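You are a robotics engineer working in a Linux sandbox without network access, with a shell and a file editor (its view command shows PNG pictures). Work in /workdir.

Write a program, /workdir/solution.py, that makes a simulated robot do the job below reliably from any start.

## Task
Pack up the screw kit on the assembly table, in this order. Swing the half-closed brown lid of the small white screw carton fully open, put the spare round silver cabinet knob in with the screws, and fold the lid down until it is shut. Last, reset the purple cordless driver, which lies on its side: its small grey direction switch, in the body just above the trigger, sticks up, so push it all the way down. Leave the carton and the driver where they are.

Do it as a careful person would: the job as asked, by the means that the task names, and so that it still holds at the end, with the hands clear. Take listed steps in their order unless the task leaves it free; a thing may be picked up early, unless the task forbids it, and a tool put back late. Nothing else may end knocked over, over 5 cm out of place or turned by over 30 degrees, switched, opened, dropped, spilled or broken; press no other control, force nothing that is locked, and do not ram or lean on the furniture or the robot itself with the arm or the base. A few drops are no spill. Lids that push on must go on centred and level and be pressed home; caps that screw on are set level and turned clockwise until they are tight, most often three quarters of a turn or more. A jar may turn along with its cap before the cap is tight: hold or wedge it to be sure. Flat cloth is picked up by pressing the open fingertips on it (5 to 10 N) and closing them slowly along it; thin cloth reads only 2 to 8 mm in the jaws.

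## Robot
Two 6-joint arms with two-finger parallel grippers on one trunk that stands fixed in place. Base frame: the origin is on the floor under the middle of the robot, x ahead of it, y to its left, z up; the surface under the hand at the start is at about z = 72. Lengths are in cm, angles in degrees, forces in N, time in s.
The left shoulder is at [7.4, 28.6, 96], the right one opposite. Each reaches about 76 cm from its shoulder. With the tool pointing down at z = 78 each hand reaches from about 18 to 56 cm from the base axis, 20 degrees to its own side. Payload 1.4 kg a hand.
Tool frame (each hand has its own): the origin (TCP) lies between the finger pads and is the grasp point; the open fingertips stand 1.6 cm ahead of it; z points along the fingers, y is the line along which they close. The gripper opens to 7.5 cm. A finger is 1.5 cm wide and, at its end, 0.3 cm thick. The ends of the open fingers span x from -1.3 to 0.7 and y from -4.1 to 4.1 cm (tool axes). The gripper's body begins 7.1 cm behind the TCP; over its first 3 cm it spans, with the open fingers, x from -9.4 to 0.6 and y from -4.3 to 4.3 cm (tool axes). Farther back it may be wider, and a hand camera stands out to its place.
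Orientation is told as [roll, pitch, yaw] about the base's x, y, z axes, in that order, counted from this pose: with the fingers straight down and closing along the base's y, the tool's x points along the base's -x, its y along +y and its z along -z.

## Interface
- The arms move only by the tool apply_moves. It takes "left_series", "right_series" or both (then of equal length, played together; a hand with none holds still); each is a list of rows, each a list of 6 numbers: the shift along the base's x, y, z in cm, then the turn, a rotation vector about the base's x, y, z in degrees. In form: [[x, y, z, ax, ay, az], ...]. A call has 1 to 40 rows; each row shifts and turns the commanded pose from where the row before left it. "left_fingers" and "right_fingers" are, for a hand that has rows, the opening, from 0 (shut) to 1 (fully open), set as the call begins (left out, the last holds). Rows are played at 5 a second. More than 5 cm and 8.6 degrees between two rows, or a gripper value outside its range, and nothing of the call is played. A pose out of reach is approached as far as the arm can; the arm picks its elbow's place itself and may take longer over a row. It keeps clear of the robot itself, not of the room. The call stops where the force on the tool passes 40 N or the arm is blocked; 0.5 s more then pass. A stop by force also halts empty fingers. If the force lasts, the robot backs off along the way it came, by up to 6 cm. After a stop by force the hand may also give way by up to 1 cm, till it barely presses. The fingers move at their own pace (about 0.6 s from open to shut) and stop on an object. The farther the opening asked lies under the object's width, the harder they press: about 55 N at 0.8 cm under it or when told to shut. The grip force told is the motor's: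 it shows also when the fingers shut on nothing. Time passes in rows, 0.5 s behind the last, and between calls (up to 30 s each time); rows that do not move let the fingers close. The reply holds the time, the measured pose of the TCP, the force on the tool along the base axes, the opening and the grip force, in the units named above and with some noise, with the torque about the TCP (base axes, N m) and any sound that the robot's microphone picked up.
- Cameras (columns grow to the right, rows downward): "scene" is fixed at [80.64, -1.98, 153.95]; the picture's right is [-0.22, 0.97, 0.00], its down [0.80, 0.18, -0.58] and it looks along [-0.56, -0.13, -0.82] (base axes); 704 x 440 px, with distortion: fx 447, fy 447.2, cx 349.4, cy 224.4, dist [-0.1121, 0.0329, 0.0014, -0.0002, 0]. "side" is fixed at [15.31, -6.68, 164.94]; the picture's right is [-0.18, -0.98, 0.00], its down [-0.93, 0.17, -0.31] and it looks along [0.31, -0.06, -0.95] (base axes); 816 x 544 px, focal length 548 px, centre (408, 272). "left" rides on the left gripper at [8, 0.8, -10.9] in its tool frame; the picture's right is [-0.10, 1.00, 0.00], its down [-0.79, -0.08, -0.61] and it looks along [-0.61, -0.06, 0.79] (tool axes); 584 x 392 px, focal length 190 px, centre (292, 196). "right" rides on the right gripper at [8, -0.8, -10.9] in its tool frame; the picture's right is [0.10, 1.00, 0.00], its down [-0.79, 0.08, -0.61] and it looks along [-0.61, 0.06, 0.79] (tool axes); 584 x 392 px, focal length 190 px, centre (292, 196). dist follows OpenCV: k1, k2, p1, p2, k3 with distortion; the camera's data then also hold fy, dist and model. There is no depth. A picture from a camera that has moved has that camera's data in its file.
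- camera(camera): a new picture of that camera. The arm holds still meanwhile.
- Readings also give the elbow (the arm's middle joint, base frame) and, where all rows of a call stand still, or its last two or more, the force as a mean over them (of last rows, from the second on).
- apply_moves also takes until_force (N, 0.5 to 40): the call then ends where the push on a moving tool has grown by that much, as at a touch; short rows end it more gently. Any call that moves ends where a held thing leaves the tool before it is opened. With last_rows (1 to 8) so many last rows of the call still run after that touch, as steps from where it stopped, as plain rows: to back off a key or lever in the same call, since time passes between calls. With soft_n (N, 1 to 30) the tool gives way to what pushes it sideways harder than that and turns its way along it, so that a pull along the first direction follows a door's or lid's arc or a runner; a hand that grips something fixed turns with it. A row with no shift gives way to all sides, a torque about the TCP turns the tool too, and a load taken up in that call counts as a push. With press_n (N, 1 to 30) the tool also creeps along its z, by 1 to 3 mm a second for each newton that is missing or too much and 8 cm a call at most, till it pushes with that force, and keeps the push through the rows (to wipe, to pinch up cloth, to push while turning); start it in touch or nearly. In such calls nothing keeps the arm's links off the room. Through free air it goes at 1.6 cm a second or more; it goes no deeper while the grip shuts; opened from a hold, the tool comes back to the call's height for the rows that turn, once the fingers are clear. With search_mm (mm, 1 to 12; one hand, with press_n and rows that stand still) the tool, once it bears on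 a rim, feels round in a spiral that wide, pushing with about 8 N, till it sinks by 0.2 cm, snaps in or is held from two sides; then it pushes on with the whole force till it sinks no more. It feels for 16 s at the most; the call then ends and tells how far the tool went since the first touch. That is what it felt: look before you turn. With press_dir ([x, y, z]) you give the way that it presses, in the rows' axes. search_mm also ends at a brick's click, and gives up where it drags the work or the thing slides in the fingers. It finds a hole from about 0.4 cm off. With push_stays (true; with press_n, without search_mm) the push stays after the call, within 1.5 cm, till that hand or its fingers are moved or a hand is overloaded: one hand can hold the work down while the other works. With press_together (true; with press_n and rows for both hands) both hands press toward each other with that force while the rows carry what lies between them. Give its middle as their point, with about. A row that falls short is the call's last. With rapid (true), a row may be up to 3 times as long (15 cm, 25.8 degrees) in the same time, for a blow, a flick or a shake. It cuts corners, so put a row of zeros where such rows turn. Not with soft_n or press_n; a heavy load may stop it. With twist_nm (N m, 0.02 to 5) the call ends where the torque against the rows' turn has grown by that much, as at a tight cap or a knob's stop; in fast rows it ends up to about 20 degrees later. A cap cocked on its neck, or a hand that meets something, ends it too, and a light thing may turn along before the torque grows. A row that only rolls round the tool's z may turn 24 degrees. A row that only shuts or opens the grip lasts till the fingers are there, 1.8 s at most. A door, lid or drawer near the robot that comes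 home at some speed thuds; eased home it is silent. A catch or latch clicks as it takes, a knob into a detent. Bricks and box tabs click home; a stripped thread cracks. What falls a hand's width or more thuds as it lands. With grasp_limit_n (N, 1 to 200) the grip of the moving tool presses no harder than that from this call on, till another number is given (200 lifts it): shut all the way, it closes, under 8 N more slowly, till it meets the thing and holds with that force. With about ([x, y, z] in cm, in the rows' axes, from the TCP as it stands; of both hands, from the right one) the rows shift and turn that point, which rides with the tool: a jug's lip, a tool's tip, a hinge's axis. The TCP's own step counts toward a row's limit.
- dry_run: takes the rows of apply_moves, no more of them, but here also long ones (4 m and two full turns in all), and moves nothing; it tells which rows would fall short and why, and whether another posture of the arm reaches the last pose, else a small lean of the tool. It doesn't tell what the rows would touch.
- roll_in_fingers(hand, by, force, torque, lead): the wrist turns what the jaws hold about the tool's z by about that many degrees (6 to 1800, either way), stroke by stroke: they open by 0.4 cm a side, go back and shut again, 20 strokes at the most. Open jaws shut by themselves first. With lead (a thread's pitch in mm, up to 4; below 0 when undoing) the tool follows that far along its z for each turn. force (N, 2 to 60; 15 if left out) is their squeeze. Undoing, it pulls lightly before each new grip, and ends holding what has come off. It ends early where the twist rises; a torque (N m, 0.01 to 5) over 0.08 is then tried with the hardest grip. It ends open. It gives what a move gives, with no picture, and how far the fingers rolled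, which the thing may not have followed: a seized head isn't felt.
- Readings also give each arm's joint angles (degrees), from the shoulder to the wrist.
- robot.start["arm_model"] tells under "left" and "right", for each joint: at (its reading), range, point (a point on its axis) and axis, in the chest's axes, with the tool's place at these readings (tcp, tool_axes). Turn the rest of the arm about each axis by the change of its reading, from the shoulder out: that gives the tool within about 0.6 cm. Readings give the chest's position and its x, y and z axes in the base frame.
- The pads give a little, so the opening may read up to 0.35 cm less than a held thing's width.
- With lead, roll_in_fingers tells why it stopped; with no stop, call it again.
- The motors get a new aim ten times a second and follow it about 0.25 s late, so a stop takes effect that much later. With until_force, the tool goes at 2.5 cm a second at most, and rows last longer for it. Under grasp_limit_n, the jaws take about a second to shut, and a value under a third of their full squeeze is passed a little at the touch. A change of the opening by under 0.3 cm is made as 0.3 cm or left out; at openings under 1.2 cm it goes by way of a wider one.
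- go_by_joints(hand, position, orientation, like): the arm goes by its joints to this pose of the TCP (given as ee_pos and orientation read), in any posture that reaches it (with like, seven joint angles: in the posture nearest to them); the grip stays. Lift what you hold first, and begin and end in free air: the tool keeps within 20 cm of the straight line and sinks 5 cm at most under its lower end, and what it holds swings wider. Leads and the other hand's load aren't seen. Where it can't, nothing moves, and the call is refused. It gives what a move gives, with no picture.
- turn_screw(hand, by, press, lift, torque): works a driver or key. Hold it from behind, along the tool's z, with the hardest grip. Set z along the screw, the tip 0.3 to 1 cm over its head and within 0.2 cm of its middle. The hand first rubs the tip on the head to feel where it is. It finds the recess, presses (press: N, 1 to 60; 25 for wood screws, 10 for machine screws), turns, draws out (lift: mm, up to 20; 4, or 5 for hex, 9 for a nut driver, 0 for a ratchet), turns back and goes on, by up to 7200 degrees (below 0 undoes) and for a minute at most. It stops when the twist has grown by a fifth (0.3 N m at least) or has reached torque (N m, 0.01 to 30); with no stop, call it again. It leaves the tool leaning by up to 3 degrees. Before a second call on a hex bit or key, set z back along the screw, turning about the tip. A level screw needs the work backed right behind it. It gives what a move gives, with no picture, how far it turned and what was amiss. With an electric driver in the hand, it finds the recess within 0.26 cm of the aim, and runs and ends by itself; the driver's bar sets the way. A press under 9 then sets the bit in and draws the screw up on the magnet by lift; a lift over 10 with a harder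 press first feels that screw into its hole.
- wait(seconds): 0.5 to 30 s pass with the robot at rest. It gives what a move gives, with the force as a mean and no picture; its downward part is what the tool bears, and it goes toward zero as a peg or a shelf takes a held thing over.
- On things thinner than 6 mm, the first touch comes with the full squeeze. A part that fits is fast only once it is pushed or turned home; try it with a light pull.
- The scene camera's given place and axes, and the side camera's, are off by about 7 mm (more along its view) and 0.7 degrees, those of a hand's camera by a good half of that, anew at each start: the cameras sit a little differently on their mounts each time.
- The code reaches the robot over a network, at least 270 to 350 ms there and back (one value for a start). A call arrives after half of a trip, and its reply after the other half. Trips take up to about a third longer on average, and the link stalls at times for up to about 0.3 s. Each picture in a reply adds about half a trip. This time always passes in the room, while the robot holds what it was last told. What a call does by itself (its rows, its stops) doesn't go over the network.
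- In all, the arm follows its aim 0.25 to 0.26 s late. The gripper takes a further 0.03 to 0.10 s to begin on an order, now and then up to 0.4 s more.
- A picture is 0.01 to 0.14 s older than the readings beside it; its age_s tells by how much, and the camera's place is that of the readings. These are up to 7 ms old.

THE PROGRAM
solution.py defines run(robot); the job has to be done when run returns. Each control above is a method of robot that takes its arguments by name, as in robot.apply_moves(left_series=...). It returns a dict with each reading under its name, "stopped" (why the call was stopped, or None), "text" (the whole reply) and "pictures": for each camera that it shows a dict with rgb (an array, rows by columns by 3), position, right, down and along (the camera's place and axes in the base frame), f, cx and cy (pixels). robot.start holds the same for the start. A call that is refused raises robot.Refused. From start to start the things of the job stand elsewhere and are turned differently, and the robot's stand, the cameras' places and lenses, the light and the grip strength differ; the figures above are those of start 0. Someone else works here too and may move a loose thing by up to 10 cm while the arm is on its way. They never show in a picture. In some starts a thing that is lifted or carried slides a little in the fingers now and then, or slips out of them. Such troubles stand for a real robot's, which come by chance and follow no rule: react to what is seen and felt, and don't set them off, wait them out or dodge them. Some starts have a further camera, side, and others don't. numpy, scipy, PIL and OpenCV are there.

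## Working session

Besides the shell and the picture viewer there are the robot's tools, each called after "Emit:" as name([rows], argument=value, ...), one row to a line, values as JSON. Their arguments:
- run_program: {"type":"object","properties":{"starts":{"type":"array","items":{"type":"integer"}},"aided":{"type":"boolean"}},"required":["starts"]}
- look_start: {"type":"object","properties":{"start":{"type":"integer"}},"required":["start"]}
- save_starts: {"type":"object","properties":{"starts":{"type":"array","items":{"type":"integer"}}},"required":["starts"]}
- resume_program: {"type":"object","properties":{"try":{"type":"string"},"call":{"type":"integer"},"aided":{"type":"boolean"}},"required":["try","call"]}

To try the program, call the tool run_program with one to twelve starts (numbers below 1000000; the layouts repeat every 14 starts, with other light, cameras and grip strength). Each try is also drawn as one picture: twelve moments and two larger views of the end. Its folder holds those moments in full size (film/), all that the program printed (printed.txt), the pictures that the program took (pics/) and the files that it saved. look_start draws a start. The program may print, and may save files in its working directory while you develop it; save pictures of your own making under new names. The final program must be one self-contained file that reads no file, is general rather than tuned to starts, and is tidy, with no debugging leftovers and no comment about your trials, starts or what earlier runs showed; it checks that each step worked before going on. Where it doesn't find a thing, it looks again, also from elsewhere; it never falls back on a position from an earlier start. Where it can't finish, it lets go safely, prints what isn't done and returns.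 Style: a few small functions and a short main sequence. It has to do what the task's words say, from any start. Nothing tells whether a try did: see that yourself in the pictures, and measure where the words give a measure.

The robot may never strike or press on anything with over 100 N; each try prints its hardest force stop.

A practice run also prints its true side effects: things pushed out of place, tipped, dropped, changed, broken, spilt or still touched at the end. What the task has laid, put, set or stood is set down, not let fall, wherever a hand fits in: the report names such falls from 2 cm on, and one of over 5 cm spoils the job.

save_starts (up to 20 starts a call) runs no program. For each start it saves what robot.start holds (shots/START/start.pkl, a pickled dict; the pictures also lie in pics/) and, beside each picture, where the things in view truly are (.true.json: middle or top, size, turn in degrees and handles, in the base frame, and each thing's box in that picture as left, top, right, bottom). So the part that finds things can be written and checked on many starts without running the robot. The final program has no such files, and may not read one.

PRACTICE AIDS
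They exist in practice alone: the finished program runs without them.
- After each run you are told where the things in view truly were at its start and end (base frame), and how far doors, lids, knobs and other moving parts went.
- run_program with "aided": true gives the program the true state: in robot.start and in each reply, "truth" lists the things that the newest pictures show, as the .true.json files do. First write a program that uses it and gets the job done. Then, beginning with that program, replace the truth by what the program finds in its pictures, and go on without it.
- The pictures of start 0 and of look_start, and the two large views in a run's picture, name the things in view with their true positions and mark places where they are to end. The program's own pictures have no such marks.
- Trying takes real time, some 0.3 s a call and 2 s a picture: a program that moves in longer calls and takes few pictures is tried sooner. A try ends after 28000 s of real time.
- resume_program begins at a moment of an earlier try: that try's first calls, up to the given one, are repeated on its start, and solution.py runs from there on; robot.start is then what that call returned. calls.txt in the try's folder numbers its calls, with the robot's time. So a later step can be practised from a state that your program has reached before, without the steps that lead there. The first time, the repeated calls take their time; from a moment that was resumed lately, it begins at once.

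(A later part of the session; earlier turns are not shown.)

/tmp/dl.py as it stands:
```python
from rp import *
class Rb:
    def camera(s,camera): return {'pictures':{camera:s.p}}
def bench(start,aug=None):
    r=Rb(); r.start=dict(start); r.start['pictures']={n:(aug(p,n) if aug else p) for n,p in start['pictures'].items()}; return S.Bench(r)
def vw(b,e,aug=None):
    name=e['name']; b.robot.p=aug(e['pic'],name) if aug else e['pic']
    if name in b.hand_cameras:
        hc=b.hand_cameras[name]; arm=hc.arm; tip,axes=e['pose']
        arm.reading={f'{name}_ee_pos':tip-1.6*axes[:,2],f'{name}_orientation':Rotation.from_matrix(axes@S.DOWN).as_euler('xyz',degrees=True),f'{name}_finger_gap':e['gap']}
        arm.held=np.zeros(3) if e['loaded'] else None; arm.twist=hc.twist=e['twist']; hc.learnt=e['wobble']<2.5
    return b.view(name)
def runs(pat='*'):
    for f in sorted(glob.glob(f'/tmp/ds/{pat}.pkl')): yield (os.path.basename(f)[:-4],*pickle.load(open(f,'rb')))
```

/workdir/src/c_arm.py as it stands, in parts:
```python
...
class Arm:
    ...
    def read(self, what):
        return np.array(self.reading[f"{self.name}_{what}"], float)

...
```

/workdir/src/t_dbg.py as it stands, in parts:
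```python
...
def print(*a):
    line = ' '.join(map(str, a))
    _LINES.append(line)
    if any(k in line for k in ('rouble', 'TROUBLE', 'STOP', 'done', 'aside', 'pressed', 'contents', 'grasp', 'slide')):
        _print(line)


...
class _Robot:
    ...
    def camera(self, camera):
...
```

Emit:
run_program(starts=[303,331,359,309], aided=true)

```text
start 303: the program ran to its end; ended at 276 s after 102 calls; force stops 0; side effects: none; picture: runs/071_start303/film.png
truly, at the start (base frame, cm): carton lid middle [55.8, 2.9, 83.1], turned to 39.8 degrees (shut 0.0, open 170.0); cabinet knob middle [66.5, 9.6, 73.3], turned 90.0 degrees; open screw carton middle [55.9, 2.1, 75.7], turned 95.0 degrees; cordless driver direction switch middle [62.2, -16.0, 75.5], slid to 0.8 (shut 0.0, open 0.8); carcass screw middle [51.7, 0.4, 72.8], turned 101.0 degrees; carcass screw middle [53.9, 1.1, 72.8], turned 96.0 degrees; carcass screw middle [55.6, 3.4, 72.8], turned 93.0 degrees; carcass screw middle [58.1, 1.3, 72.8], turned 100.0 degrees; carcass screw middle [60.2, 3.4, 72.8], turned 102.0 degrees
truly, at the end (base frame, cm): carton lid middle [55.8, 2.9, 83.1], turned to 39.8 degrees (shut 0.0, open 170.0); cabinet knob middle [67.2, 7.9, 73.3], turned 90.0 degrees; open screw carton middle [55.9, 2.1, 75.7], turned 95.0 degrees; cordless driver direction switch middle [62.2, -16.0, 75.5], slid to 0.8 (shut 0.0, open 0.8)
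truly, parts that move: carton lid turns from 0 (shut) to 170 (open) degrees: 39.8 at the start, 39.8 to 39.8 on the way, 39.8 at the end; cordless driver direction switch slides from 0 (shut) to 8 (open) mm: 8 at the start, 8 to 8 on the way, 8 at the end; cordless driver trigger slides from 0 (shut) to 8 (open) mm: -0 at the start, -0 to -0 on the way, -0 at the end; cordless driver chuck turns from 0 (shut) to 360 (open) degrees: -0 at the start, -0 to -0 on the way, -0 at the end; battery release button turns from 0 (shut) to 10 (open) degrees: -0 at the start, -0 to -0 on the way, -0 at the end
  STOP left None | ['left hand out of reach, approached as far as the arm can: row 1 (row 1: the arm is stretched; short by 0.0 cm and 4.0 degrees)']
done ['the knob is not in the fingers', '-0:1.62>1.62 t0', '-0:1.61>1.61 t16', '-0:1.65>1.64 t4', '-0:1.61>1.61 t15']

start 331: the program ran to its end; ended at 242 s after 87 calls; force stops 0; side effects: none; picture: runs/071_start331/film.png
truly, at the start (base frame, cm): carton lid middle [55.8, 2.9, 83.1], turned to 39.8 degrees (shut 0.0, open 170.0); cabinet knob middle [66.5, 9.6, 73.3], turned 90.0 degrees; open screw carton middle [55.9, 2.1, 75.7], turned 95.0 degrees; cordless driver direction switch middle [62.2, -16.0, 75.5], slid to 0.8 (shut 0.0, open 0.8); carcass screw middle [51.7, 0.4, 72.8], turned 101.0 degrees; carcass screw middle [53.9, 1.1, 72.8], turned 96.0 degrees; carcass screw middle [55.6, 3.4, 72.8], turned 93.0 degrees; battery pack middle [59.0, -29.7, 75.7], turned -18.0 degrees; cordless driver middle [63.5, -19.2, 75.2], turned -18.0 degrees; carcass screw middle [58.1, 1.3, 72.8], turned 100.0 degrees; cordless driver trigger middle [64.4, -18.3, 75.1], slid to -0.0 (shut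 0.0, open 0.8)
truly, at the end (base frame, cm): carton lid middle [55.8, 2.9, 83.1], turned to 39.8 degrees (shut 0.0, open 170.0); cabinet knob middle [64.0, 8.9, 73.3], turned 67.0 degrees; open screw carton middle [55.9, 2.1, 75.7], turned 95.0 degrees; cordless driver direction switch middle [62.2, -16.0, 75.5], slid to 0.8 (shut 0.0, open 0.8)
truly, parts that move: carton lid turns from 0 (shut) to 170 (open) degrees: 39.8 at the start, 39.8 to 39.8 on the way, 39.8 at the end; cordless driver direction switch slides from 0 (shut) to 8 (open) mm: 8 at the start, 8 to 8 on the way, 8 at the end; cordless driver trigger slides from 0 (shut) to 8 (open) mm: -0 at the start, -0 to -0 on the way, -0 at the end; cordless driver chuck turns from 0 (shut) to 360 (open) degrees: -0 at the start, -0 to -0 on the way, -0 at the end; battery release button turns from 0 (shut) to 10 (open) degrees: -0 at the start, -0 to -0 on the way, -0 at the end
  STOP left None | ['left hand out of reach, approached as far as the arm can: row 1 (row 1: the arm is stretched; short by 0.0 cm and 4.0 degrees)']
  STOP left stopped in row 7 (left hand): the held thing left the tool; the commanded pose is now the measured one | []
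done ['0:1.67>1.67 t1', '0:1.65>1.65 t3', 'the knob is not in the fingers', 'the knob is not in the fingers', '0:1.65>1.67 t8']

start 359: the program ran to its end; ended at 271 s after 103 calls; force stops 0; side effects: none; picture: runs/071_start359/film.png
truly, at the start (base frame, cm): carton lid middle [55.8, 2.9, 83.1], turned to 39.8 degrees (shut 0.0, open 170.0); cabinet knob middle [66.5, 9.6, 73.3], turned 90.0 degrees; open screw carton middle [55.9, 2.1, 75.7], turned 95.0 degrees; cordless driver direction switch middle [62.2, -16.0, 75.5], slid to 0.8 (shut 0.0, open 0.8); carcass screw middle [53.9, 1.1, 72.8], turned 96.0 degrees; battery pack middle [59.0, -29.7, 75.7], turned -18.0 degrees; cordless driver middle [63.5, -19.2, 75.2], turned -18.0 degrees; carcass screw middle [58.1, 1.3, 72.8], turned 100.0 degrees; cordless driver trigger middle [64.4, -18.3, 75.1], slid to -0.0 (shut 0.0, open 0.8)
truly, at the end (base frame, cm): carton lid middle [55.8, 2.9, 83.1], turned to 39.8 degrees (shut 0.0, open 170.0); cabinet knob middle [68.1, 9.4, 73.3], turned 98.0 degrees; open screw carton middle [55.9, 2.1, 75.7], turned 95.0 degrees; cordless driver direction switch middle [62.2, -16.0, 75.5], slid to 0.8 (shut 0.0, open 0.8)
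truly, parts that move: carton lid turns from 0 (shut) to 170 (open) degrees: 39.8 at the start, 39.8 to 39.8 on the way, 39.8 at the end; cordless driver direction switch slides from 0 (shut) to 8 (open) mm: 8 at the start, 8 to 8 on the way, 8 at the end; cordless driver trigger slides from 0 (shut) to 8 (open) mm: -0 at the start, -0 to -0 on the way, -0 at the end; cordless driver chuck turns from 0 (shut) to 360 (open) degrees: -0 at the start, -0 to -0 on the way, -0 at the end; battery release button turns from 0 (shut) to 10 (open) degrees: -0 at the start, -0 to -0 on the way, -0 at the end
done ['0:1.62>1.60 t0', '-0:1.67>1.67 t3', '0:1.67>1.67 t1', '0:1.66>1.66 t4', '0:1.60>1.60 t0']

start 309: the program ran to its end; ended at 292 s after 109 calls; force stops 0; side effects: none; picture: runs/071_start309/film.png
truly, at the start (base frame, cm): carton lid middle [51.9, 4.5, 83.1], turned to 39.8 degrees (shut 0.0, open 170.0); cabinet knob middle [69.2, -0.9, 73.3], turned -121.0 degrees; open screw carton middle [51.8, 3.7, 75.7], turned 80.0 degrees; cordless driver direction switch middle [67.2, -16.0, 75.5], slid to 0.8 (shut 0.0, open 0.8); carcass screw middle [47.4, 3.1, 72.8], turned 87.0 degrees; carcass screw middle [53.7, 2.4, 72.8], turned 86.0 degrees; carcass screw middle [56.3, 3.9, 72.8], turned 87.0 degrees; battery pack middle [64.0, -29.7, 75.7], turned -18.0 degrees
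truly, at the end (base frame, cm): carton lid middle [51.9, 4.5, 83.1], turned to 39.8 degrees (shut 0.0, open 170.0); cabinet knob middle [70.0, -0.7, 73.3], turned -123.0 degrees; open screw carton middle [51.8, 3.7, 75.7], turned 80.0 degrees; cordless driver direction switch middle [67.1, -16.0, 75.5], slid to 0.8 (shut 0.0, open 0.8)
truly, parts that move: carton lid turns from 0 (shut) to 170 (open) degrees: 39.8 at the start, 39.8 to 39.8 on the way, 39.8 at the end; cordless driver direction switch slides from 0 (shut) to 8 (open) mm: 8 at the start, 8 to 8 on the way, 8 at the end; cordless driver trigger slides from 0 (shut) to 8 (open) mm: -0 at the start, -0 to -0 on the way, -0 at the end; cordless driver chuck turns from 0 (shut) to 360 (open) degrees: -0 at the start, -0 to -0 on the way, -0 at the end; battery release button turns from 0 (shut) to 10 (open) degrees: -0 at the start, -0 to -0 on the way, -0 at the end
done ['0:1.65>1.65 t5', '0:1.65>1.65 t4', '0:1.65>1.65 t2', '0:1.61>1.61 t4', '0:1.65>1.65 t5']
```

```bash
cd /tmp && python3 - <<'E'
from dl import *
for d in ('071_start303','071_start331','071_start359'):
    d='/workdir/runs/'+d; print('==',d); L=open(d+'/debug.txt').read().split('\n')
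    M=[m for m in pickle.load(open(d+'/moves.pkl','rb'))]
    G=[(M[i-1],m) for i,m in enumerate(M) if m['step']=='pick_knob' and m['n']==0]
    k=0
    for i,l in enumerate(L):
        if 'grasp' in l:
            a,g=G[k]; k+=1
            kn=np.array([float(x) for x in L[i-1].split('[')[1].split(']')[0].split()])
            tip,ax=a['pose']; fl=kn[:3]+2.65*S.Z
            print(l[9:],L[i-1].split('err')[1][:18],'off',a['pose'][0]-a['goal'][0],'flange in tool',(fl-tip)@ax,'grip moved',(g['pose'][0]-tip)@ax,L[i+1].strip(),'|',L[i+2][:30].strip())
E
```

```text
== /workdir/runs/071_start303
left gap 5.2 bank -0.03 slant 44 [-15.  76.  26.  39. -23. -24.]  [ 0.4 -0.8  1.2   off [ 0.01 -0.01  0.12] flange in tool [-0.06 -0.04 -0.73] grip moved [ 0.86 -0.15  0.54] hold 0.00 | let_go 59.0
left gap 5.1 bank 0.00 slant 48 [-14.  79.  22.  39. -29. -30.]  [ 0.4 -0.8  1.3 - off [0.05 0.   0.04] flange in tool [-0.13 -0.03 -0.78] grip moved [-0.03  0.09  0.24] hold 1.62 | hold 1.62
left gap 5.1 bank -0.36 slant 35 [-12.  78.  28.  43. -19. 113.]  [ 0.1 -0.7  1.3   off [-0.06 -0.01 -0.05] flange in tool [-0.26 -0.11 -1.16] grip moved [ 0.5  -0.31 -0.03] hold 1.61 | hold 1.61
left gap 5.2 bank 0.03 slant 50 [-15.  77.  28.  33. -29. -30.]  [ 0.3 -1.   1.3 - off [-0.02  0.06 -0.05] flange in tool [-0.26  0.   -0.84] grip moved [-0.41  0.07  0.3 ] hold 1.66 | hold 1.65
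left gap 5.1 bank -0.36 slant 35 [-12.  78.  28.  44. -19. 113.]  [ 0.1 -0.7  1.4 - off [0.05 0.07 0.1 ] flange in tool [-0.22  0.05 -1.12] grip moved [ 0.25 -0.01 -0.05] hold 1.61 | hold 1.61
== /workdir/runs/071_start331
left gap 5.2 bank 0.03 slant 44 [-15.  76.  26.  39. -23. -29.]  [ 0.6 -1.   1.3 - off [-0.05  0.04 -0.13] flange in tool [-0.36  0.01 -0.85] grip moved [-0.19  0.01  0.07] hold 1.67 | hold 1.67
left gap 5.2 bank 0.03 slant 44 [-15.  77.  24.  40. -23. -29.]  [ 0.4 -1.4  1.2   off [0.22 0.01 0.24] flange in tool [ 0.06 -0.2  -0.73] grip moved [ 0.2  -0.13  0.11] hold 1.65 | hold 1.65
left gap 5.1 bank 0.07 slant 48 [-15.  77.  25.  37. -29. -35.]  [ 0.3 -1.4  1.3   off [0.08 0.06 0.13] flange in tool [-0.08 -0.12 -0.73] grip moved [-0.25  0.12  0.14] hold 1.61 | STOP left stopped in row 7 (
left gap 5.1 bank -0.17 slant 30 [ -9.  79.  25.  58. -23. 110.]  [ 0.3 -0.1  0.8   off [ 0.2  -0.08  0.28] flange in tool [-0.42  0.22 -1.  ] grip moved [-0.14  0.22  0.3 ] hold 0.00 | let_go 181.3
left gap 5.1 bank -0.21 slant 32 [-10.  77.  28.  53. -24. 110.]  [ 0.  -0.5  0.8   off [-0.    0.05 -0.01] flange in tool [-0.25  0.02 -1.11] grip moved [ 0.23 -0.26 -0.12] hold 1.67 | hold 1.65
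== /workdir/runs/071_start359
left gap 5.2 bank -0.03 slant 44 [-14.  75.  28.  38. -23. -24.]  [ 0.4 -0.3  1.4   off [-0.02 -0.02  0.04] flange in tool [-0.23  0.03 -0.8 ] grip moved [0.11 0.08 0.38] hold 1.62 | hold 1.62
left gap 5.2 bank -0.01 slant 46 [-14.  75.  30.  34. -23. -24.]  [ 0.2 -0.7  1.2 - off [-0.16 -0.02  0.  ] flange in tool [-0.23  0.1  -0.72] grip moved [-0.07  0.07  0.1 ] hold 1.67 | hold 1.67
left gap 5.2 bank 0.06 slant 46 [-14.  74.  30.  34. -23. -28.]  [ 0.3 -0.6  1.3 - off [0.08 0.05 0.18] flange in tool [-0.07 -0.12 -0.72] grip moved [ 0.18 -0.14  0.17] hold 1.67 | hold 1.67
left gap 5.2 bank 0.12 slant 46 [-15.  75.  30.  34. -23. -33.]  [ 0.2 -0.6  1.3   off [ 0.05  0.01 -0.07] flange in tool [-0.23 -0.05 -0.91] grip moved [-0.16 -0.01  0.06] hold 1.67 | hold 1.66
left gap 5.4 bank 0.06 slant 46 [-14.  77.  25.  37. -23. -28.]  [ 0.1 -0.5  1.3   off [-0.08  0.07 -0.14] flange in tool [-0.35 -0.03 -0.83] grip moved [-0.23  0.09  0.03] hold 1.60 | hold 1.60
```

```bash
cd /workdir && sed -n 8,24p runs/071_start303/calls.txt | cut -c1-200; cat > solution.py <<'E'
import numpy as np
def run(robot):
    def show(r): print(r['t'], r['left_ee_pos'], r['left_orientation'], r['left_finger_gap'], r['left_ft_force'])
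    show(robot.camera(camera='left'))
    show(robot.apply_moves(left_series=[[0]*6]*5))
    for gap in (3.6, 2.6, 2.0, 0):
        show(robot.apply_moves(left_series=[[0]*6]*5, left_fingers=gap/7.5, grasp_limit_n=40))
        r = robot.camera(camera='left')
        print([t['centre'] for t in r['truth'] if t['name']=='cabinet knob'])
E
```

```text
8 34.2 s apply_moves
9 34.6 s camera
10 43.3 s apply_moves
11 43.6 s camera
12 46.6 s apply_moves
13 47.0 s camera
14 49.8 s apply_moves
15 51.4 s apply_moves
16 53.1 s apply_moves
17 54.6 s apply_moves
18 55.8 s apply_moves
19 59.0 s apply_moves
20 60.7 s apply_moves
21 69.6 s apply_moves
22 78.9 s apply_moves
23 79.3 s camera
24 82.1 s apply_moves
```

Emit:
resume_program(try="071_start303", call=18, aided=true)

```text
start 303: the program crashed; ended at 56 s after 1 calls; force stops 0; side effects: none; picture: runs/072_start303/film.png
truly, at the start (base frame, cm): carton lid middle [55.8, 2.9, 83.1], turned to 39.8 degrees (shut 0.0, open 170.0); cabinet knob middle [66.5, 9.6, 73.3], turned 90.0 degrees; open screw carton middle [55.9, 2.1, 75.7], turned 95.0 degrees; cordless driver direction switch middle [62.2, -16.0, 75.5], slid to 0.8 (shut 0.0, open 0.8); carcass screw middle [51.7, 0.4, 72.8], turned 101.0 degrees; carcass screw middle [53.9, 1.1, 72.8], turned 96.0 degrees; carcass screw middle [55.6, 3.4, 72.8], turned 93.0 degrees; carcass screw middle [58.1, 1.3, 72.8], turned 100.0 degrees; carcass screw middle [60.2, 3.4, 72.8], turned 102.0 degrees
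truly, at the end (base frame, cm): carton lid middle [55.8, 2.9, 83.1], turned to 39.8 degrees (shut 0.0, open 170.0); cabinet knob middle [66.5, 9.6, 73.3], turned 90.0 degrees; open screw carton middle [55.9, 2.1, 75.7], turned 95.0 degrees; cordless driver direction switch middle [62.2, -16.0, 75.5], slid to 0.8 (shut 0.0, open 0.8); driver bit middle [72.5, 12.5, 72.3], turned 138.0 degrees; carcass screw middle [58.1, 1.3, 72.8], turned 100.0 degrees; carcass screw middle [55.6, 3.4, 72.8], turned 93.0 degrees; tape measure middle [75.9, 21.1, 73.7], turned 130.0 degrees; carcass screw middle [53.9, 1.1, 72.8], turned 96.0 degrees; carcass screw middle [51.7, 0.4, 72.8], turned 101.0 degrees; cordless driver middle [63.4, -19.2, 75.2], turned -18.0 degrees; cordless driver chuck middle [74.5, -16.5, 74.9], turned to -0.0 degrees (shut 0.0, open 360.0); cordless driver trigger middle [64.4, -18.4, 75.1], slid to -0.0 (shut 0.0, open 0.8); battery pack middle [59.0, -29.8, 75.7], turned -18.0 degrees; battery release button middle [64.5, -31.8, 75.7], turned to -0.0 degrees (shut 0.0, open 10.0)
truly, parts that move: carton lid turns from 0 (shut) to 170 (open) degrees: 39.8 at the start, 39.8 to 39.8 on the way, 39.8 at the end; cordless driver direction switch slides from 0 (shut) to 8 (open) mm: 8 at the start, 8 to 8 on the way, 8 at the end; cordless driver trigger slides from 0 (shut) to 8 (open) mm: -0 at the start, -0 to -0 on the way, -0 at the end; cordless driver chuck turns from 0 (shut) to 360 (open) degrees: -0 at the start, -0 to -0 on the way, -0 at the end; battery release button turns from 0 (shut) to 10 (open) degrees: -0 at the start, -0 to -0 on the way, -0 at the end
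Traceback (most recent call last):
  File "solution.py", line 4, in run
    show(robot.camera(camera='left'))
    ~~~~^^^^^^^^^^^^^^^^^^^^^^^^^^^^^
  File "solution.py", line 3, in show
    def show(r): print(r['t'], r['left_ee_pos'], r['left_orientation'], r['left_finger_gap'], r['left_ft_force'])
                       ~^^^^^
KeyError: 't'
```

```bash
cd /workdir; ls; cat build.sh; wc -l src/*; wc -l final_v3.py
```

```text
build.sh
final_v1.py
final_v2.py
final_v3.py
pics
runs
shots
solution.py
src
start0
tools
view
#!/bin/sh
cd /workdir
if [ "$1" = final ]; then cat src/[a-s]_*.py > solution.py; else cat src/[a-t]_*.py > solution.py; fi
python3 -c "import solution" && wc -l solution.py
   50 src/a_geom.py
  133 src/b_model.py
  231 src/c_arm.py
  230 src/d_see.py
   44 src/e_eyes.py
  175 src/f_things.py
  170 src/g_bench.py
  482 src/h_steps.py
  249 src/t_dbg.py
 1764 total
1456 final_v3.py
```

```bash
cd /workdir; cat src/h_steps.py
```

```text
# ---------------------------------------------------------------- the lid

LID_BEHIND = 152  # Beyond this angle no finger gets behind the lid.


def sweeping(bench, target):
    """The course on which the shut fingers get behind the lid and push it round to an angle."""
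    carton = bench.carton.pose
    now, sign = carton[4], 1 if target == LID_OPEN else -1
    arc = np.linspace(now - 22 * sign, target, 4 + int(abs(target - now) / 15))
    # While the lid overhangs the fingers they rise with its edge, or they would drag the carton.
    # When it is open they keep nearer to the hinge, or they would lift it again by its flap.
    overhang = sign * polar(arc)[1]
    radii = 7.7 + 1.3 * np.maximum(overhang, 0) ** 2 + 0.7 * (sign > 0) * np.minimum(overhang, 0)
    way = [(12.5, now - 26 if sign > 0 else min(now + 36, 178)), (9.7, now - 26 * sign), *zip(radii, arc)]
    pushing = about(Z, carton[3]) @ X * -sign

    def course(arm):
        axes = arm.attitudes(carton[:3])
        merit = -(norm(axes[:, :2, 2] - 0.3 * pushing[:2]) / 0.4) ** 2
        merit += 3 * np.minimum(axes[:, :, 0] @ pushing + 0.3, 0)
        stages = []
        for at, (radius, angle) in enumerate(way):
            lid = now if at == 0 else np.clip(angle + 45 * sign, 0, LID_OPEN)
            stages.append(Stage(on_arc(carton, radius, angle) - lowest_corner(axes), axes,
                                balls(0, 0 if at == 0 else 2.5), bench.parts_with_lid(lid)))
        clear = stages[-1].tip + 4 * Z - 2 * axes[:, :, 2] - 1.5 * (sign > 0) * pushing
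        return merit, stages + [stages[-1]._replace(tip=clear)]
    return course


def sweep_lid(bench, target, depth=0.0):
    """Push the lid round to an angle, aiming some depth lower at the end. Returns its angle as seen."""
    what = "push the lid round"
    arm, poses = bench.plan(sweeping(bench, target), what)
    bench.inspect(arm, bench.carton, poses[0][1])
    arm, poses = bench.plan(sweeping(bench, target), what, arm)
    (first, axes), (last, _), (clear, _) = poses[0], poses[-2], poses[-1]
    bench.go(arm, (first - 2 * axes[:, 2], axes), 0)
    arm.settle(poses[0], 0.5)
    if arm.move(poses[1:-3] + [(last + 2 * Z, axes)], 1.2) and arm.move([(last + 0.8 * Z, axes)], 0.6):
        arm.move([(last - depth * Z, axes)], 0.4, rest=2)
    arm.withdraw(0.4 * (clear - last), 0.6 * (clear - last))
    return bench.lid_angle(arm, target)


def pinching(bench):
    """The course on which the fingers take the open lid by its flap and swing it partly up."""
    carton = bench.carton.pose
    side, lean, along, end, lag = grid((0, 180), range(-50, 51, 5), (-3, 0, 3), (120, 128, 136, 144), (0, 6, 12)).T
    hinge = about(Z, carton[3]) @ Y

    def pose(share, back=0.0):
        angle = carton[4] + share * (end - carton[4])
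        swing = about(hinge, 180 - angle + lag * (1 - 2 * share))
        upright = about(Z, carton[3] + 90) @ about(Y, lean) @ about(Z, side) @ DOWN
        axes = swing @ upright
        lowest = (swing @ lowest_corner(upright)[..., None])[..., 0]
        return on_arc(carton, FLAP_RADIUS, angle - 4, along) - lowest - back * axes[:, :, 2], axes

    def course(arm):
        around = bench.parts(bench.carton) + stand(BOX, carton)
        stages = [Stage(*pose(0, 3.5), balls(3.5), bench.parts()), Stage(*pose(0), balls(3.5, 2.5), bench.parts())]
        stages += [Stage(*pose(share), balls(0), around) for share in (0.2, 0.4, 0.6, 0.8, 1)]
        merit = -(lean / 35) ** 2 - abs(along) / 10 - ((end - 120) / 16) ** 2 - (lag / 9) ** 2
        return merit, stages + [Stage(*pose(1, 3.5), balls(3), around)]
    return course


def raise_lid(bench):
    """Swing the open lid up far enough for a finger to get behind it."""
    what = "take the lid by its flap"
    arm, poses = bench.plan(pinching(bench), what)
    bench.inspect(arm, bench.carton, poses[0][1])
    arm, poses = bench.plan(pinching(bench), what, arm)
    bench.go(arm, poses[0], 3.5)
    arm.move([((poses[0][0] + poses[1][0]) / 2, poses[1][1])], 1)
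    arm.settle(poses[1], 0.3, 2)
    arm.grip(0, 5)
    arm.move(poses[2:-1], 1)
    arm.grip(3)
    arm.withdraw(poses[-1][0] - poses[-2][0] + Z)
    if bench.lid_angle(arm, 130) > LID_BEHIND:
        raise Trouble("the lid did not come up with the fingers")


def push_lid_home(bench, target):
    """Push the lid to one end of its travel, again and harder until it is there or goes no farther."""
    short = np.inf
    for depth in (0.7, 1.1, 1.5):
        before, short = short, abs(sweep_lid(bench, target, depth) - target)
        if short < (7 if target == LID_OPEN else 4) or before - 1.5 < short < 9:
            bench.carton.pose[4] = target
            return
    raise Trouble("the lid does not go all the way")


def half_shut_lid(bench):
    """Bring the lid to where it overhangs no part of the table."""
    if bench.carton.pose[4] > LID_BEHIND:
        raise_lid(bench)
    if bench.carton.pose[4] > 80:
        sweep_lid(bench, 55)


def open_lid(bench):
    """Open the lid, having first moved the knob from where the lid would hide it or bar the way."""
    if bench.knob.pose is None and bench.search(bench.knob):
        half_shut_lid(bench)
        bench.find(bench.knob)
    if knob_under_lid(bench):
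        half_shut_lid(bench)
        move_knob_aside(bench)
    if bench.carton.pose[4] < LID_OPEN - 7:
        push_lid_home(bench, LID_OPEN)


def shut_lid(bench):
    if bench.carton.pose[4] > LID_BEHIND:
        raise_lid(bench)
    push_lid_home(bench, 0)


# ---------------------------------------------------------------- the knob

GRASP_GAP = 5.2
WIDER_THAN_SCREWS = 0.95
SLIDE = 3.0
COMPASS = about(Z, np.arange(0, 360, 30)) @ X


def hovering(spot, hover, axes, parts, like):
    """The merit of poses over a spot that the hand's camera has to see; like is the hand's best attitude."""
    eyes = hover + axes @ CAMERA
    covered = sum(hidden(point, eyes, parts) for point in spot + lathe(Z, 0, (0, 2.2))[::4])
    merit = -slant(axes[:, :, 2]) / 30 - (slant(spot - eyes) / 40) ** 2
    merit -= np.where(covered > 2, np.inf, 1.5 * covered)
    return merit if like is None else merit - angle_between(axes, like) / 10


def over_clutter(tips, axes, level):
    """The merit of poses for keeping the hand's body above whatever else may lie on the table."""
    return np.minimum(clearance(tips, axes, BODY, levelled(CLUTTER, level)), 0)


def grasping(knob, parts, like=None):
    """The course on which open fingers come down round the knob: its stem if upright, else its head."""
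    lying = 45 < knob[4] < 135
    head, stem = knob_parts(knob)[0].corners.mean(0), about(Z, knob[3]) @ X * lying
    spot, parts = np.r_[head[:2], knob[2] + (0.6 if lying else 1.55)], levelled(parts, knob[2])

    def course(arm):
        axes = arm.attitudes(spot, 5)
        axes = axes[(np.abs(axes[:, 2, 1]) < 0.4) & (arm.slack(spot, axes) > 0)]
        tips = spot + axes @ [0.35, 0, 1] * [1, 1, 0] - lowest_corner(axes) * Z
        hover = tips - 5 * axes[:, :, 2]
        merit = hovering(spot, hover, axes, parts, like) - (axes[:, 2, 1] / 0.16) ** 2
        merit += over_clutter(tips, arm.twist @ axes, knob[2]) - 4 * (axes[:, :, 1] @ stem) ** 2
        hand, things = balls(GRASP_GAP), except_for(parts, "table")
        return merit, [Stage(hover, axes, hand, parts), Stage((hover + tips) / 2, axes, hand, parts),
                       Stage(tips, axes, balls(GRASP_GAP, 2.5), parts), Stage(tips, axes, hand, things)]
    return course


def sliding(ahead, knob, parts, like=None):
    """The course on which the lower of the open fingers comes down behind the knob and pushes it ahead."""
    lying = 45 < knob[4] < 135
    spot = np.r_[knob_parts(knob)[0].corners.mean(0)[:2], knob[2] + (0.8 if lying else 1.5)]
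    parts, furniture = levelled(parts, knob[2]), levelled(FURNITURE, knob[2])

    def course(arm):
        axes = arm.attitudes(spot, 5)
        axes = axes[arm.slack(spot + 3 * Z, axes) > -10]
        to_finger = -(OPENING / 2 + 0.1) * np.copysign(1, axes[:, 2, 1:2]) * axes[:, :, 1]
        first = spot - (2.3 + lying) * ahead - to_finger - lowest_corner(axes)
        last = first + (SLIDE + 1.3) * ahead
        merit = hovering(spot, first + 6 * Z, axes, parts, like) + 2 * np.abs(axes[:, :, 1] @ ahead)
        merit += over_clutter(last, arm.twist @ axes, knob[2])
        hand = balls(OPENING, 2)
        stages = [Stage(first + up * Z, axes, hand, parts, -1) for up in (6, 3, 0)]
        return merit, stages + [Stage(first, axes, balls(OPENING), knob_parts(knob)),
                                Stage(last, axes, hand, furniture), Stage(last, axes, hand, parts, -1)]
    return course


def knob_under_lid(bench):
    """Whether the open lid overhangs the knob, or makes it much harder to get at than the half-shut lid."""
    knob = bench.knob.pose

    def ease(angle):
        parts = bench.parts_with_lid(angle, bench.knob)
        way = plan(bench.arms, grasping(knob, parts))
        if way:
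            return way[0]
        return -50 if any(plan(bench.arms, sliding(ahead, knob, parts)) for ahead in COMPASS) else -99

    lid = next(part for part in bench.parts_with_lid(LID_OPEN) if part.name == "lid")
    overhung = lid.distance(np.r_[knob[:2], lid.corners[:, 2].mean()]) < 2.5
    return overhung or ease(LID_OPEN) < ease(45) - (8 if bench.carton.pose[4] > LID_BEHIND else 3)


def check_hold(arm):
    if arm.gap < 0.6:
        raise Trouble("the knob is not in the fingers")


def see_neighbours(bench, arm, like):
    """The fixed cameras are some way off, so the hand itself has to see what stands near the knob."""
    for thing in (bench.carton, bench.driver):
        near = min(part.distance(bench.knob.pose[:3] + 2 * Z) for part in thing.parts) < 8
        if (near and not thing.seen_by_hand) or not bench.hand_cameras[arm.name].learnt:
            bench.look(arm.name, bench.knob, bench.inspect(arm, thing, like).view)


def hover_over_knob(bench, working, what, gap):
    """Bring a hand over the knob until it sees it where expected. Returns the arm and its way from there."""
    knob = bench.knob

    def way(arm=None, like=None):
        return bench.plan(bench.afresh(working(knob.pose, bench.parts(knob), like)), what, arm)

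    for _ in range(4):
        arm, poses = way()
        see_neighbours(bench, arm, poses[0][1])
        poses = way(arm)[1]
        for _ in range(3):
            bench.go(arm, poses[0], gap)
            before, axes = knob.pose, poses[0][1]
            if not bench.look(arm.name, knob):
                eye = arm.eye
                if bench.search(knob):
                    knob.pose = None
                    raise Trouble("the knob is gone from its place")
                if norm(knob.pose[:2] - before[:2]) < 3:
                    bench.spent_eyes.append(eye)
                break
            if norm(knob.pose[:2] - before[:2]) > 4:
                break
            poses = way(arm, axes)[1]
            if angle_between(poses[0][1], axes) < 8 and norm(poses[0][0] - arm.pose[0]) < 1.8:
                return arm, poses
    raise Trouble("the knob does not stay in its place")


def bareness(view, spots):
    """How surely the view shows bare table round each of some spots."""
    return sample(view.colours["table"], view.project(spots[:, None] + lathe(Z, 0, (0, 2), (0, 4), (0, 6)))).mean(1)


def best_slide(bench, view):
    """The direction in which a hand can best push the knob over bare table toward where it can be taken."""
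    knob, parts = bench.knob.pose, bench.parts(bench.knob)
    options = []
    for ahead in COMPASS:
        push = plan(bench.arms, sliding(ahead, knob, parts))
        for far in SLIDE * np.arange(1, 5) if push else ():
            there = knob + np.r_[far * ahead, 0, 0]
            if min(part.distance(there[:3] + Z) for part in except_for(parts, "table")) < 1.3:
                break
            take = plan(bench.arms, grasping(there, parts))
            if take:
                options.append((push[0] + take[0] + 5 * bareness(view, there[None, :3])[0] - 1.5 * far, ahead))
    if not options:
        raise Trouble("no hand can get at the knob")
    return max(options, key=lambda option: option[0])[1]


def slide_knob(bench):
    """Push the knob a little way out from where no hand can take it."""
    bench.park()
    ahead = best_slide(bench, bench.view("scene"))
    arm, poses = hover_over_knob(bench, partial(sliding, ahead), "push the knob", OPENING)
    arm.approach(poses[2], -Z)
    arm.move(poses[-1:], 0.4, rest=2)
    arm.withdraw(2 * Z - ahead, 4 * Z)
    bench.knob.pose[:3] += SLIDE * ahead
    if not bench.look(arm.name, bench.knob):
        bench.find(bench.knob)


def pick_knob(bench):
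    """Take the knob off the table. Returns the arm that holds it."""
    for _ in range(6):
        if plan(bench.arms, grasping(bench.knob.pose, bench.parts(bench.knob))):
            break
        slide_knob(bench)
    arm, poses = hover_over_knob(bench, grasping, "take the knob", GRASP_GAP)
    arm.approach(poses[2], poses[2][1][:, 2])
    arm.grip(0)
    check_hold(arm)
    tip, axes = arm.taken_at = arm.pose
    arm.held = (middle_of(bench.knob.parts) - tip) @ axes
    arm.move([(tip + 1.5 * Z, axes), (poses[0][0] + Z, axes)], 1)
    check_hold(arm)
    return arm


def set_down(bench, arm, poses):
    """Carry the knob to the first pose, lower it through the others, let go and draw back."""
    bench.go(arm, poses[0])
    arm.settle(poses[0], 0.5, 2)
    for pose in poses[1:]:
        check_hold(arm)
        arm.move([pose], 0.8, rest=1)
    arm.settle(poses[-1], 0.8, 1, leeway=1.4)  # The knob may come to rest on the screws.
    check_hold(arm)
    tip, axes = arm.pose
    arm.grip(max(arm.gap + 1, 3.6))
    bench.knob.pose = np.r_[(tip + axes @ arm.held)[:2], bench.knob.pose[2:]]
    arm.held = None
    arm.withdraw(poses[0][0] - poses[-1][0] + Z)


def laying(bench, view):
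    """The course on which the held knob is set down, as it was taken, on bare table clear of the lid."""
    x, y, yaw = grid(range(-24, 25, 2), range(-24, 25, 2), (-25, 0, 25)).T
    spots = np.r_[bench.knob.pose[:2], min(bench.knob.pose[2], TABLE + 0.5)] + np.c_[x, y, 0 * x]
    parts = except_for(bench.parts(bench.knob) + bench.parts_with_lid(LID_OPEN, bench.knob), "table")
    room = np.min([part.distance(spots + 6 * Z) for part in parts], axis=0)

    def course(arm):
        tip, axes = arm.taken_at
        swing = about(Z, arm.azimuth(spots) - arm.azimuth(tip) + yaw)
        tips, axes = spots + swing @ (tip - bench.knob.pose[:3]), swing @ axes
        merit = 6 * bareness(view, spots) + np.minimum(room, 7) / 2 - norm(spots - tip) / 10 - abs(yaw) / 50
        merit -= np.maximum(norm(spots - arm.base - TABLE * Z) - 55, 0) / 4
        hand = np.r_[balls(GRASP_GAP), [[*arm.held, 3]]]
        return merit, [Stage(tips - back * axes[:, :, 2] + 0.1 * Z, axes, hand, parts) for back in (5, 1.5, 0)]
    return course


def move_knob_aside(bench):
    bench.park()
    view = bench.view("scene")
    arm = pick_knob(bench)
    set_down(bench, arm, bench.plan(laying(bench, view), "set the knob aside", arm)[1])
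    if not bench.look(arm.name, bench.knob):
        bench.find(bench.knob)


def placing(bench):
    """The course on which the held knob goes straight down into the carton."""
    carton = bench.carton.pose
    walls = except_for(bench.parts(bench.knob), "floor", "table")

    def course(arm):
        axes, hand = arm.attitudes(carton[:3]), np.r_[balls(4), [[*arm.held, 1.8]]]
        local = (hand[:, :3] - arm.held) @ np.swapaxes(arm.twist @ axes, -1, -2) @ about(Z, carton[3]) + 2.6 * Z
        radii = np.where(local[..., 2] - hand[:, 3] < 8, hand[:, 3], -99)[..., None]
        middle = ((local + radii).max(1) + (local - radii).min(1)) / 2 * [1, 1, 0]
        tips = on_thing(carton, 2.6 * Z - middle) - axes @ arm.held
        merit = -slant(axes[:, :, 2]) / 30 - angle_between(axes, arm.pose[1]) / 90
        return merit, [Stage(tips + up * Z, axes, hand, walls) for up in (9.5, 5, 1.5, 0)]
    return course


def knob_packed(bench):
    """Whether a look into the carton, with one hand or the other, shows the knob."""
    def steep(eyes):
        return -slant(middle_of(bench.carton.parts[:5]) - eyes) / 3
    for arm in sorted(bench.arms, key=lambda arm: norm(arm.pose[0] - bench.carton.pose[:3])):
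        if plan([arm], viewing(middle_of(bench.carton.parts), 15, bench.parts())):
            view = bench.inspect(arm, bench.carton, telling=steep).view
            if bench.carton.contents(view) > WIDER_THAN_SCREWS:
                return True
    return False


def pack_knob(bench):
    if bench.knob.pose is None and bench.carton.pose[4] > 100 and knob_packed(bench):
        return
    if bench.knob.pose is None or bench.carton.pose[4] < LID_BEHIND or knob_under_lid(bench):
        open_lid(bench)
    arm, what = pick_knob(bench), "reach into the carton"
    bench.go(arm, bench.plan(placing(bench), what, arm)[1][0])
    check_hold(arm)
    if not bench.look(arm.name, bench.carton):
        bench.inspect(arm, bench.carton)
    set_down(bench, arm, bench.plan(placing(bench), what, arm)[1])
    bench.knob.pose = None
    if not knob_packed(bench) and not bench.search(bench.knob):
        raise Trouble("the knob has landed outside the carton")


# ---------------------------------------------------------------- the switch

# Where on the switch each press aims, and how hard it bears.
PRESSES = [((0, 0), 11), ((-0.25, -0.25), 16), ((0.25, 0.1), 16), ((0, -0.5), 22), ((-0.3, 0.3), 22), ((0, 0), 30)]


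def pressing(bench, aim, like=None):
    """The course on which the shut fingers come down on the switch, their straight side to the motor."""
    driver, parts = bench.driver.pose, bench.parts()
    spot, to_motor = on_thing(driver, SWITCH_FLUSH + [*aim, 0]), about(Z, driver[3]) @ Y
    beside = except_for(parts, "switch", "neck", "handle")

    def course(arm):
        axes = arm.attitudes(spot)
        real = arm.twist @ axes
        dip, bank = -real[:, 2, 0], -real[:, 2, 1]
        tips = spot - 0.75 * real[:, :, 0] - np.clip(bank, -0.2, 0.2)[:, None] * real[:, :, 1]
        merit = 10 * (real[:, :, 0] @ to_motor - 1) - ((dip - 0.12) / 0.1) ** 2 - (bank / 0.25) ** 2
        if like is not None:
            merit -= angle_between(axes, like) / 10
        return merit, [Stage(tips + 5 * Z, axes, balls(OPENING), parts),
                       Stage(tips + 2 * Z, axes, balls(0, 4), beside), Stage(tips, axes, balls(0, 6), beside)]
    return course


def switch_height(bench, arm):
    """Hover over the switch and see how far it sticks up."""
    for _ in range(3):
        hover = bench.plan(pressing(bench, (0, 0)), "press the switch", arm)[1][0]
        bench.go(arm, hover, OPENING)
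        before, sighting = bench.driver.pose, bench.look(arm.name, bench.driver)
        if not sighting:
            bench.inspect(arm, bench.driver)
        elif norm(sighting.pose[:2] - before[:2]) < 2:
            return bench.driver.switch_height(sighting.view)
    raise Trouble("the switch cannot be made out")


def reset_switch(bench):
    arm, poses = bench.plan(pressing(bench, (0, 0)), "press the switch")
    bench.inspect(arm, bench.driver, poses[0][1])
    switch_height(bench, arm)
    for aim, force in PRESSES:
        flush = bench.plan(pressing(bench, aim, arm.pose[1]), "press the switch", arm)[1][-1]
        arm.grip(0)
        arm.bear_down(flush, force)
        arm.withdraw(4 * Z)
        if switch_height(bench, arm) < 0.05:
            return
    raise Trouble("the switch does not go all the way down")


# ---------------------------------------------------------------- the job

def let_go(bench):
    """Put back whatever a hand holds, and take both hands out of the way."""
    for arm in bench.arms:
        if arm.pose[0][2] < TABLE + 11:
            arm.move([(arm.pose[0] + min(TABLE + 11 - arm.pose[0][2], 6) * Z, arm.pose[1])])
        if arm.loaded and arm.gap > 0.6:
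            tip, axes = arm.taken_at
            set_down(bench, arm, [(tip - back * axes[:, 2], axes) for back in (5, 1.5, 0)])
        elif arm.loaded:
            arm.held = bench.knob.pose = None
    bench.park()


def survey(bench):
    bench.find(*bench.things)
    bench.carton.lid_known = True


def attempt(bench, step, tries=8):
    """Do a step; after a trouble let go, look at the table anew and begin it again."""
    for number in range(tries):
        try:
            if number:
                let_go(bench)
                bench.look_anew()
            step(bench)
            return True
        except Exception as trouble:  # Whatever goes wrong, the hands still have to let go and clear.
            print(f"Trouble: {trouble}.")
    return False


def run(robot):
    bench = Bench(robot)
    to_do = {"find the things": survey, "open the lid": open_lid,
             "put the knob in": pack_knob, "shut the lid": shut_lid, "reset the switch": reset_switch}
    for name, step in list(to_do.items()):
        if not attempt(bench, step):
            break
        del to_do[name]
    attempt(bench, let_go, 1)
    print("Not done: " + ", ".join(to_do) + "." if to_do else "All done.")
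```

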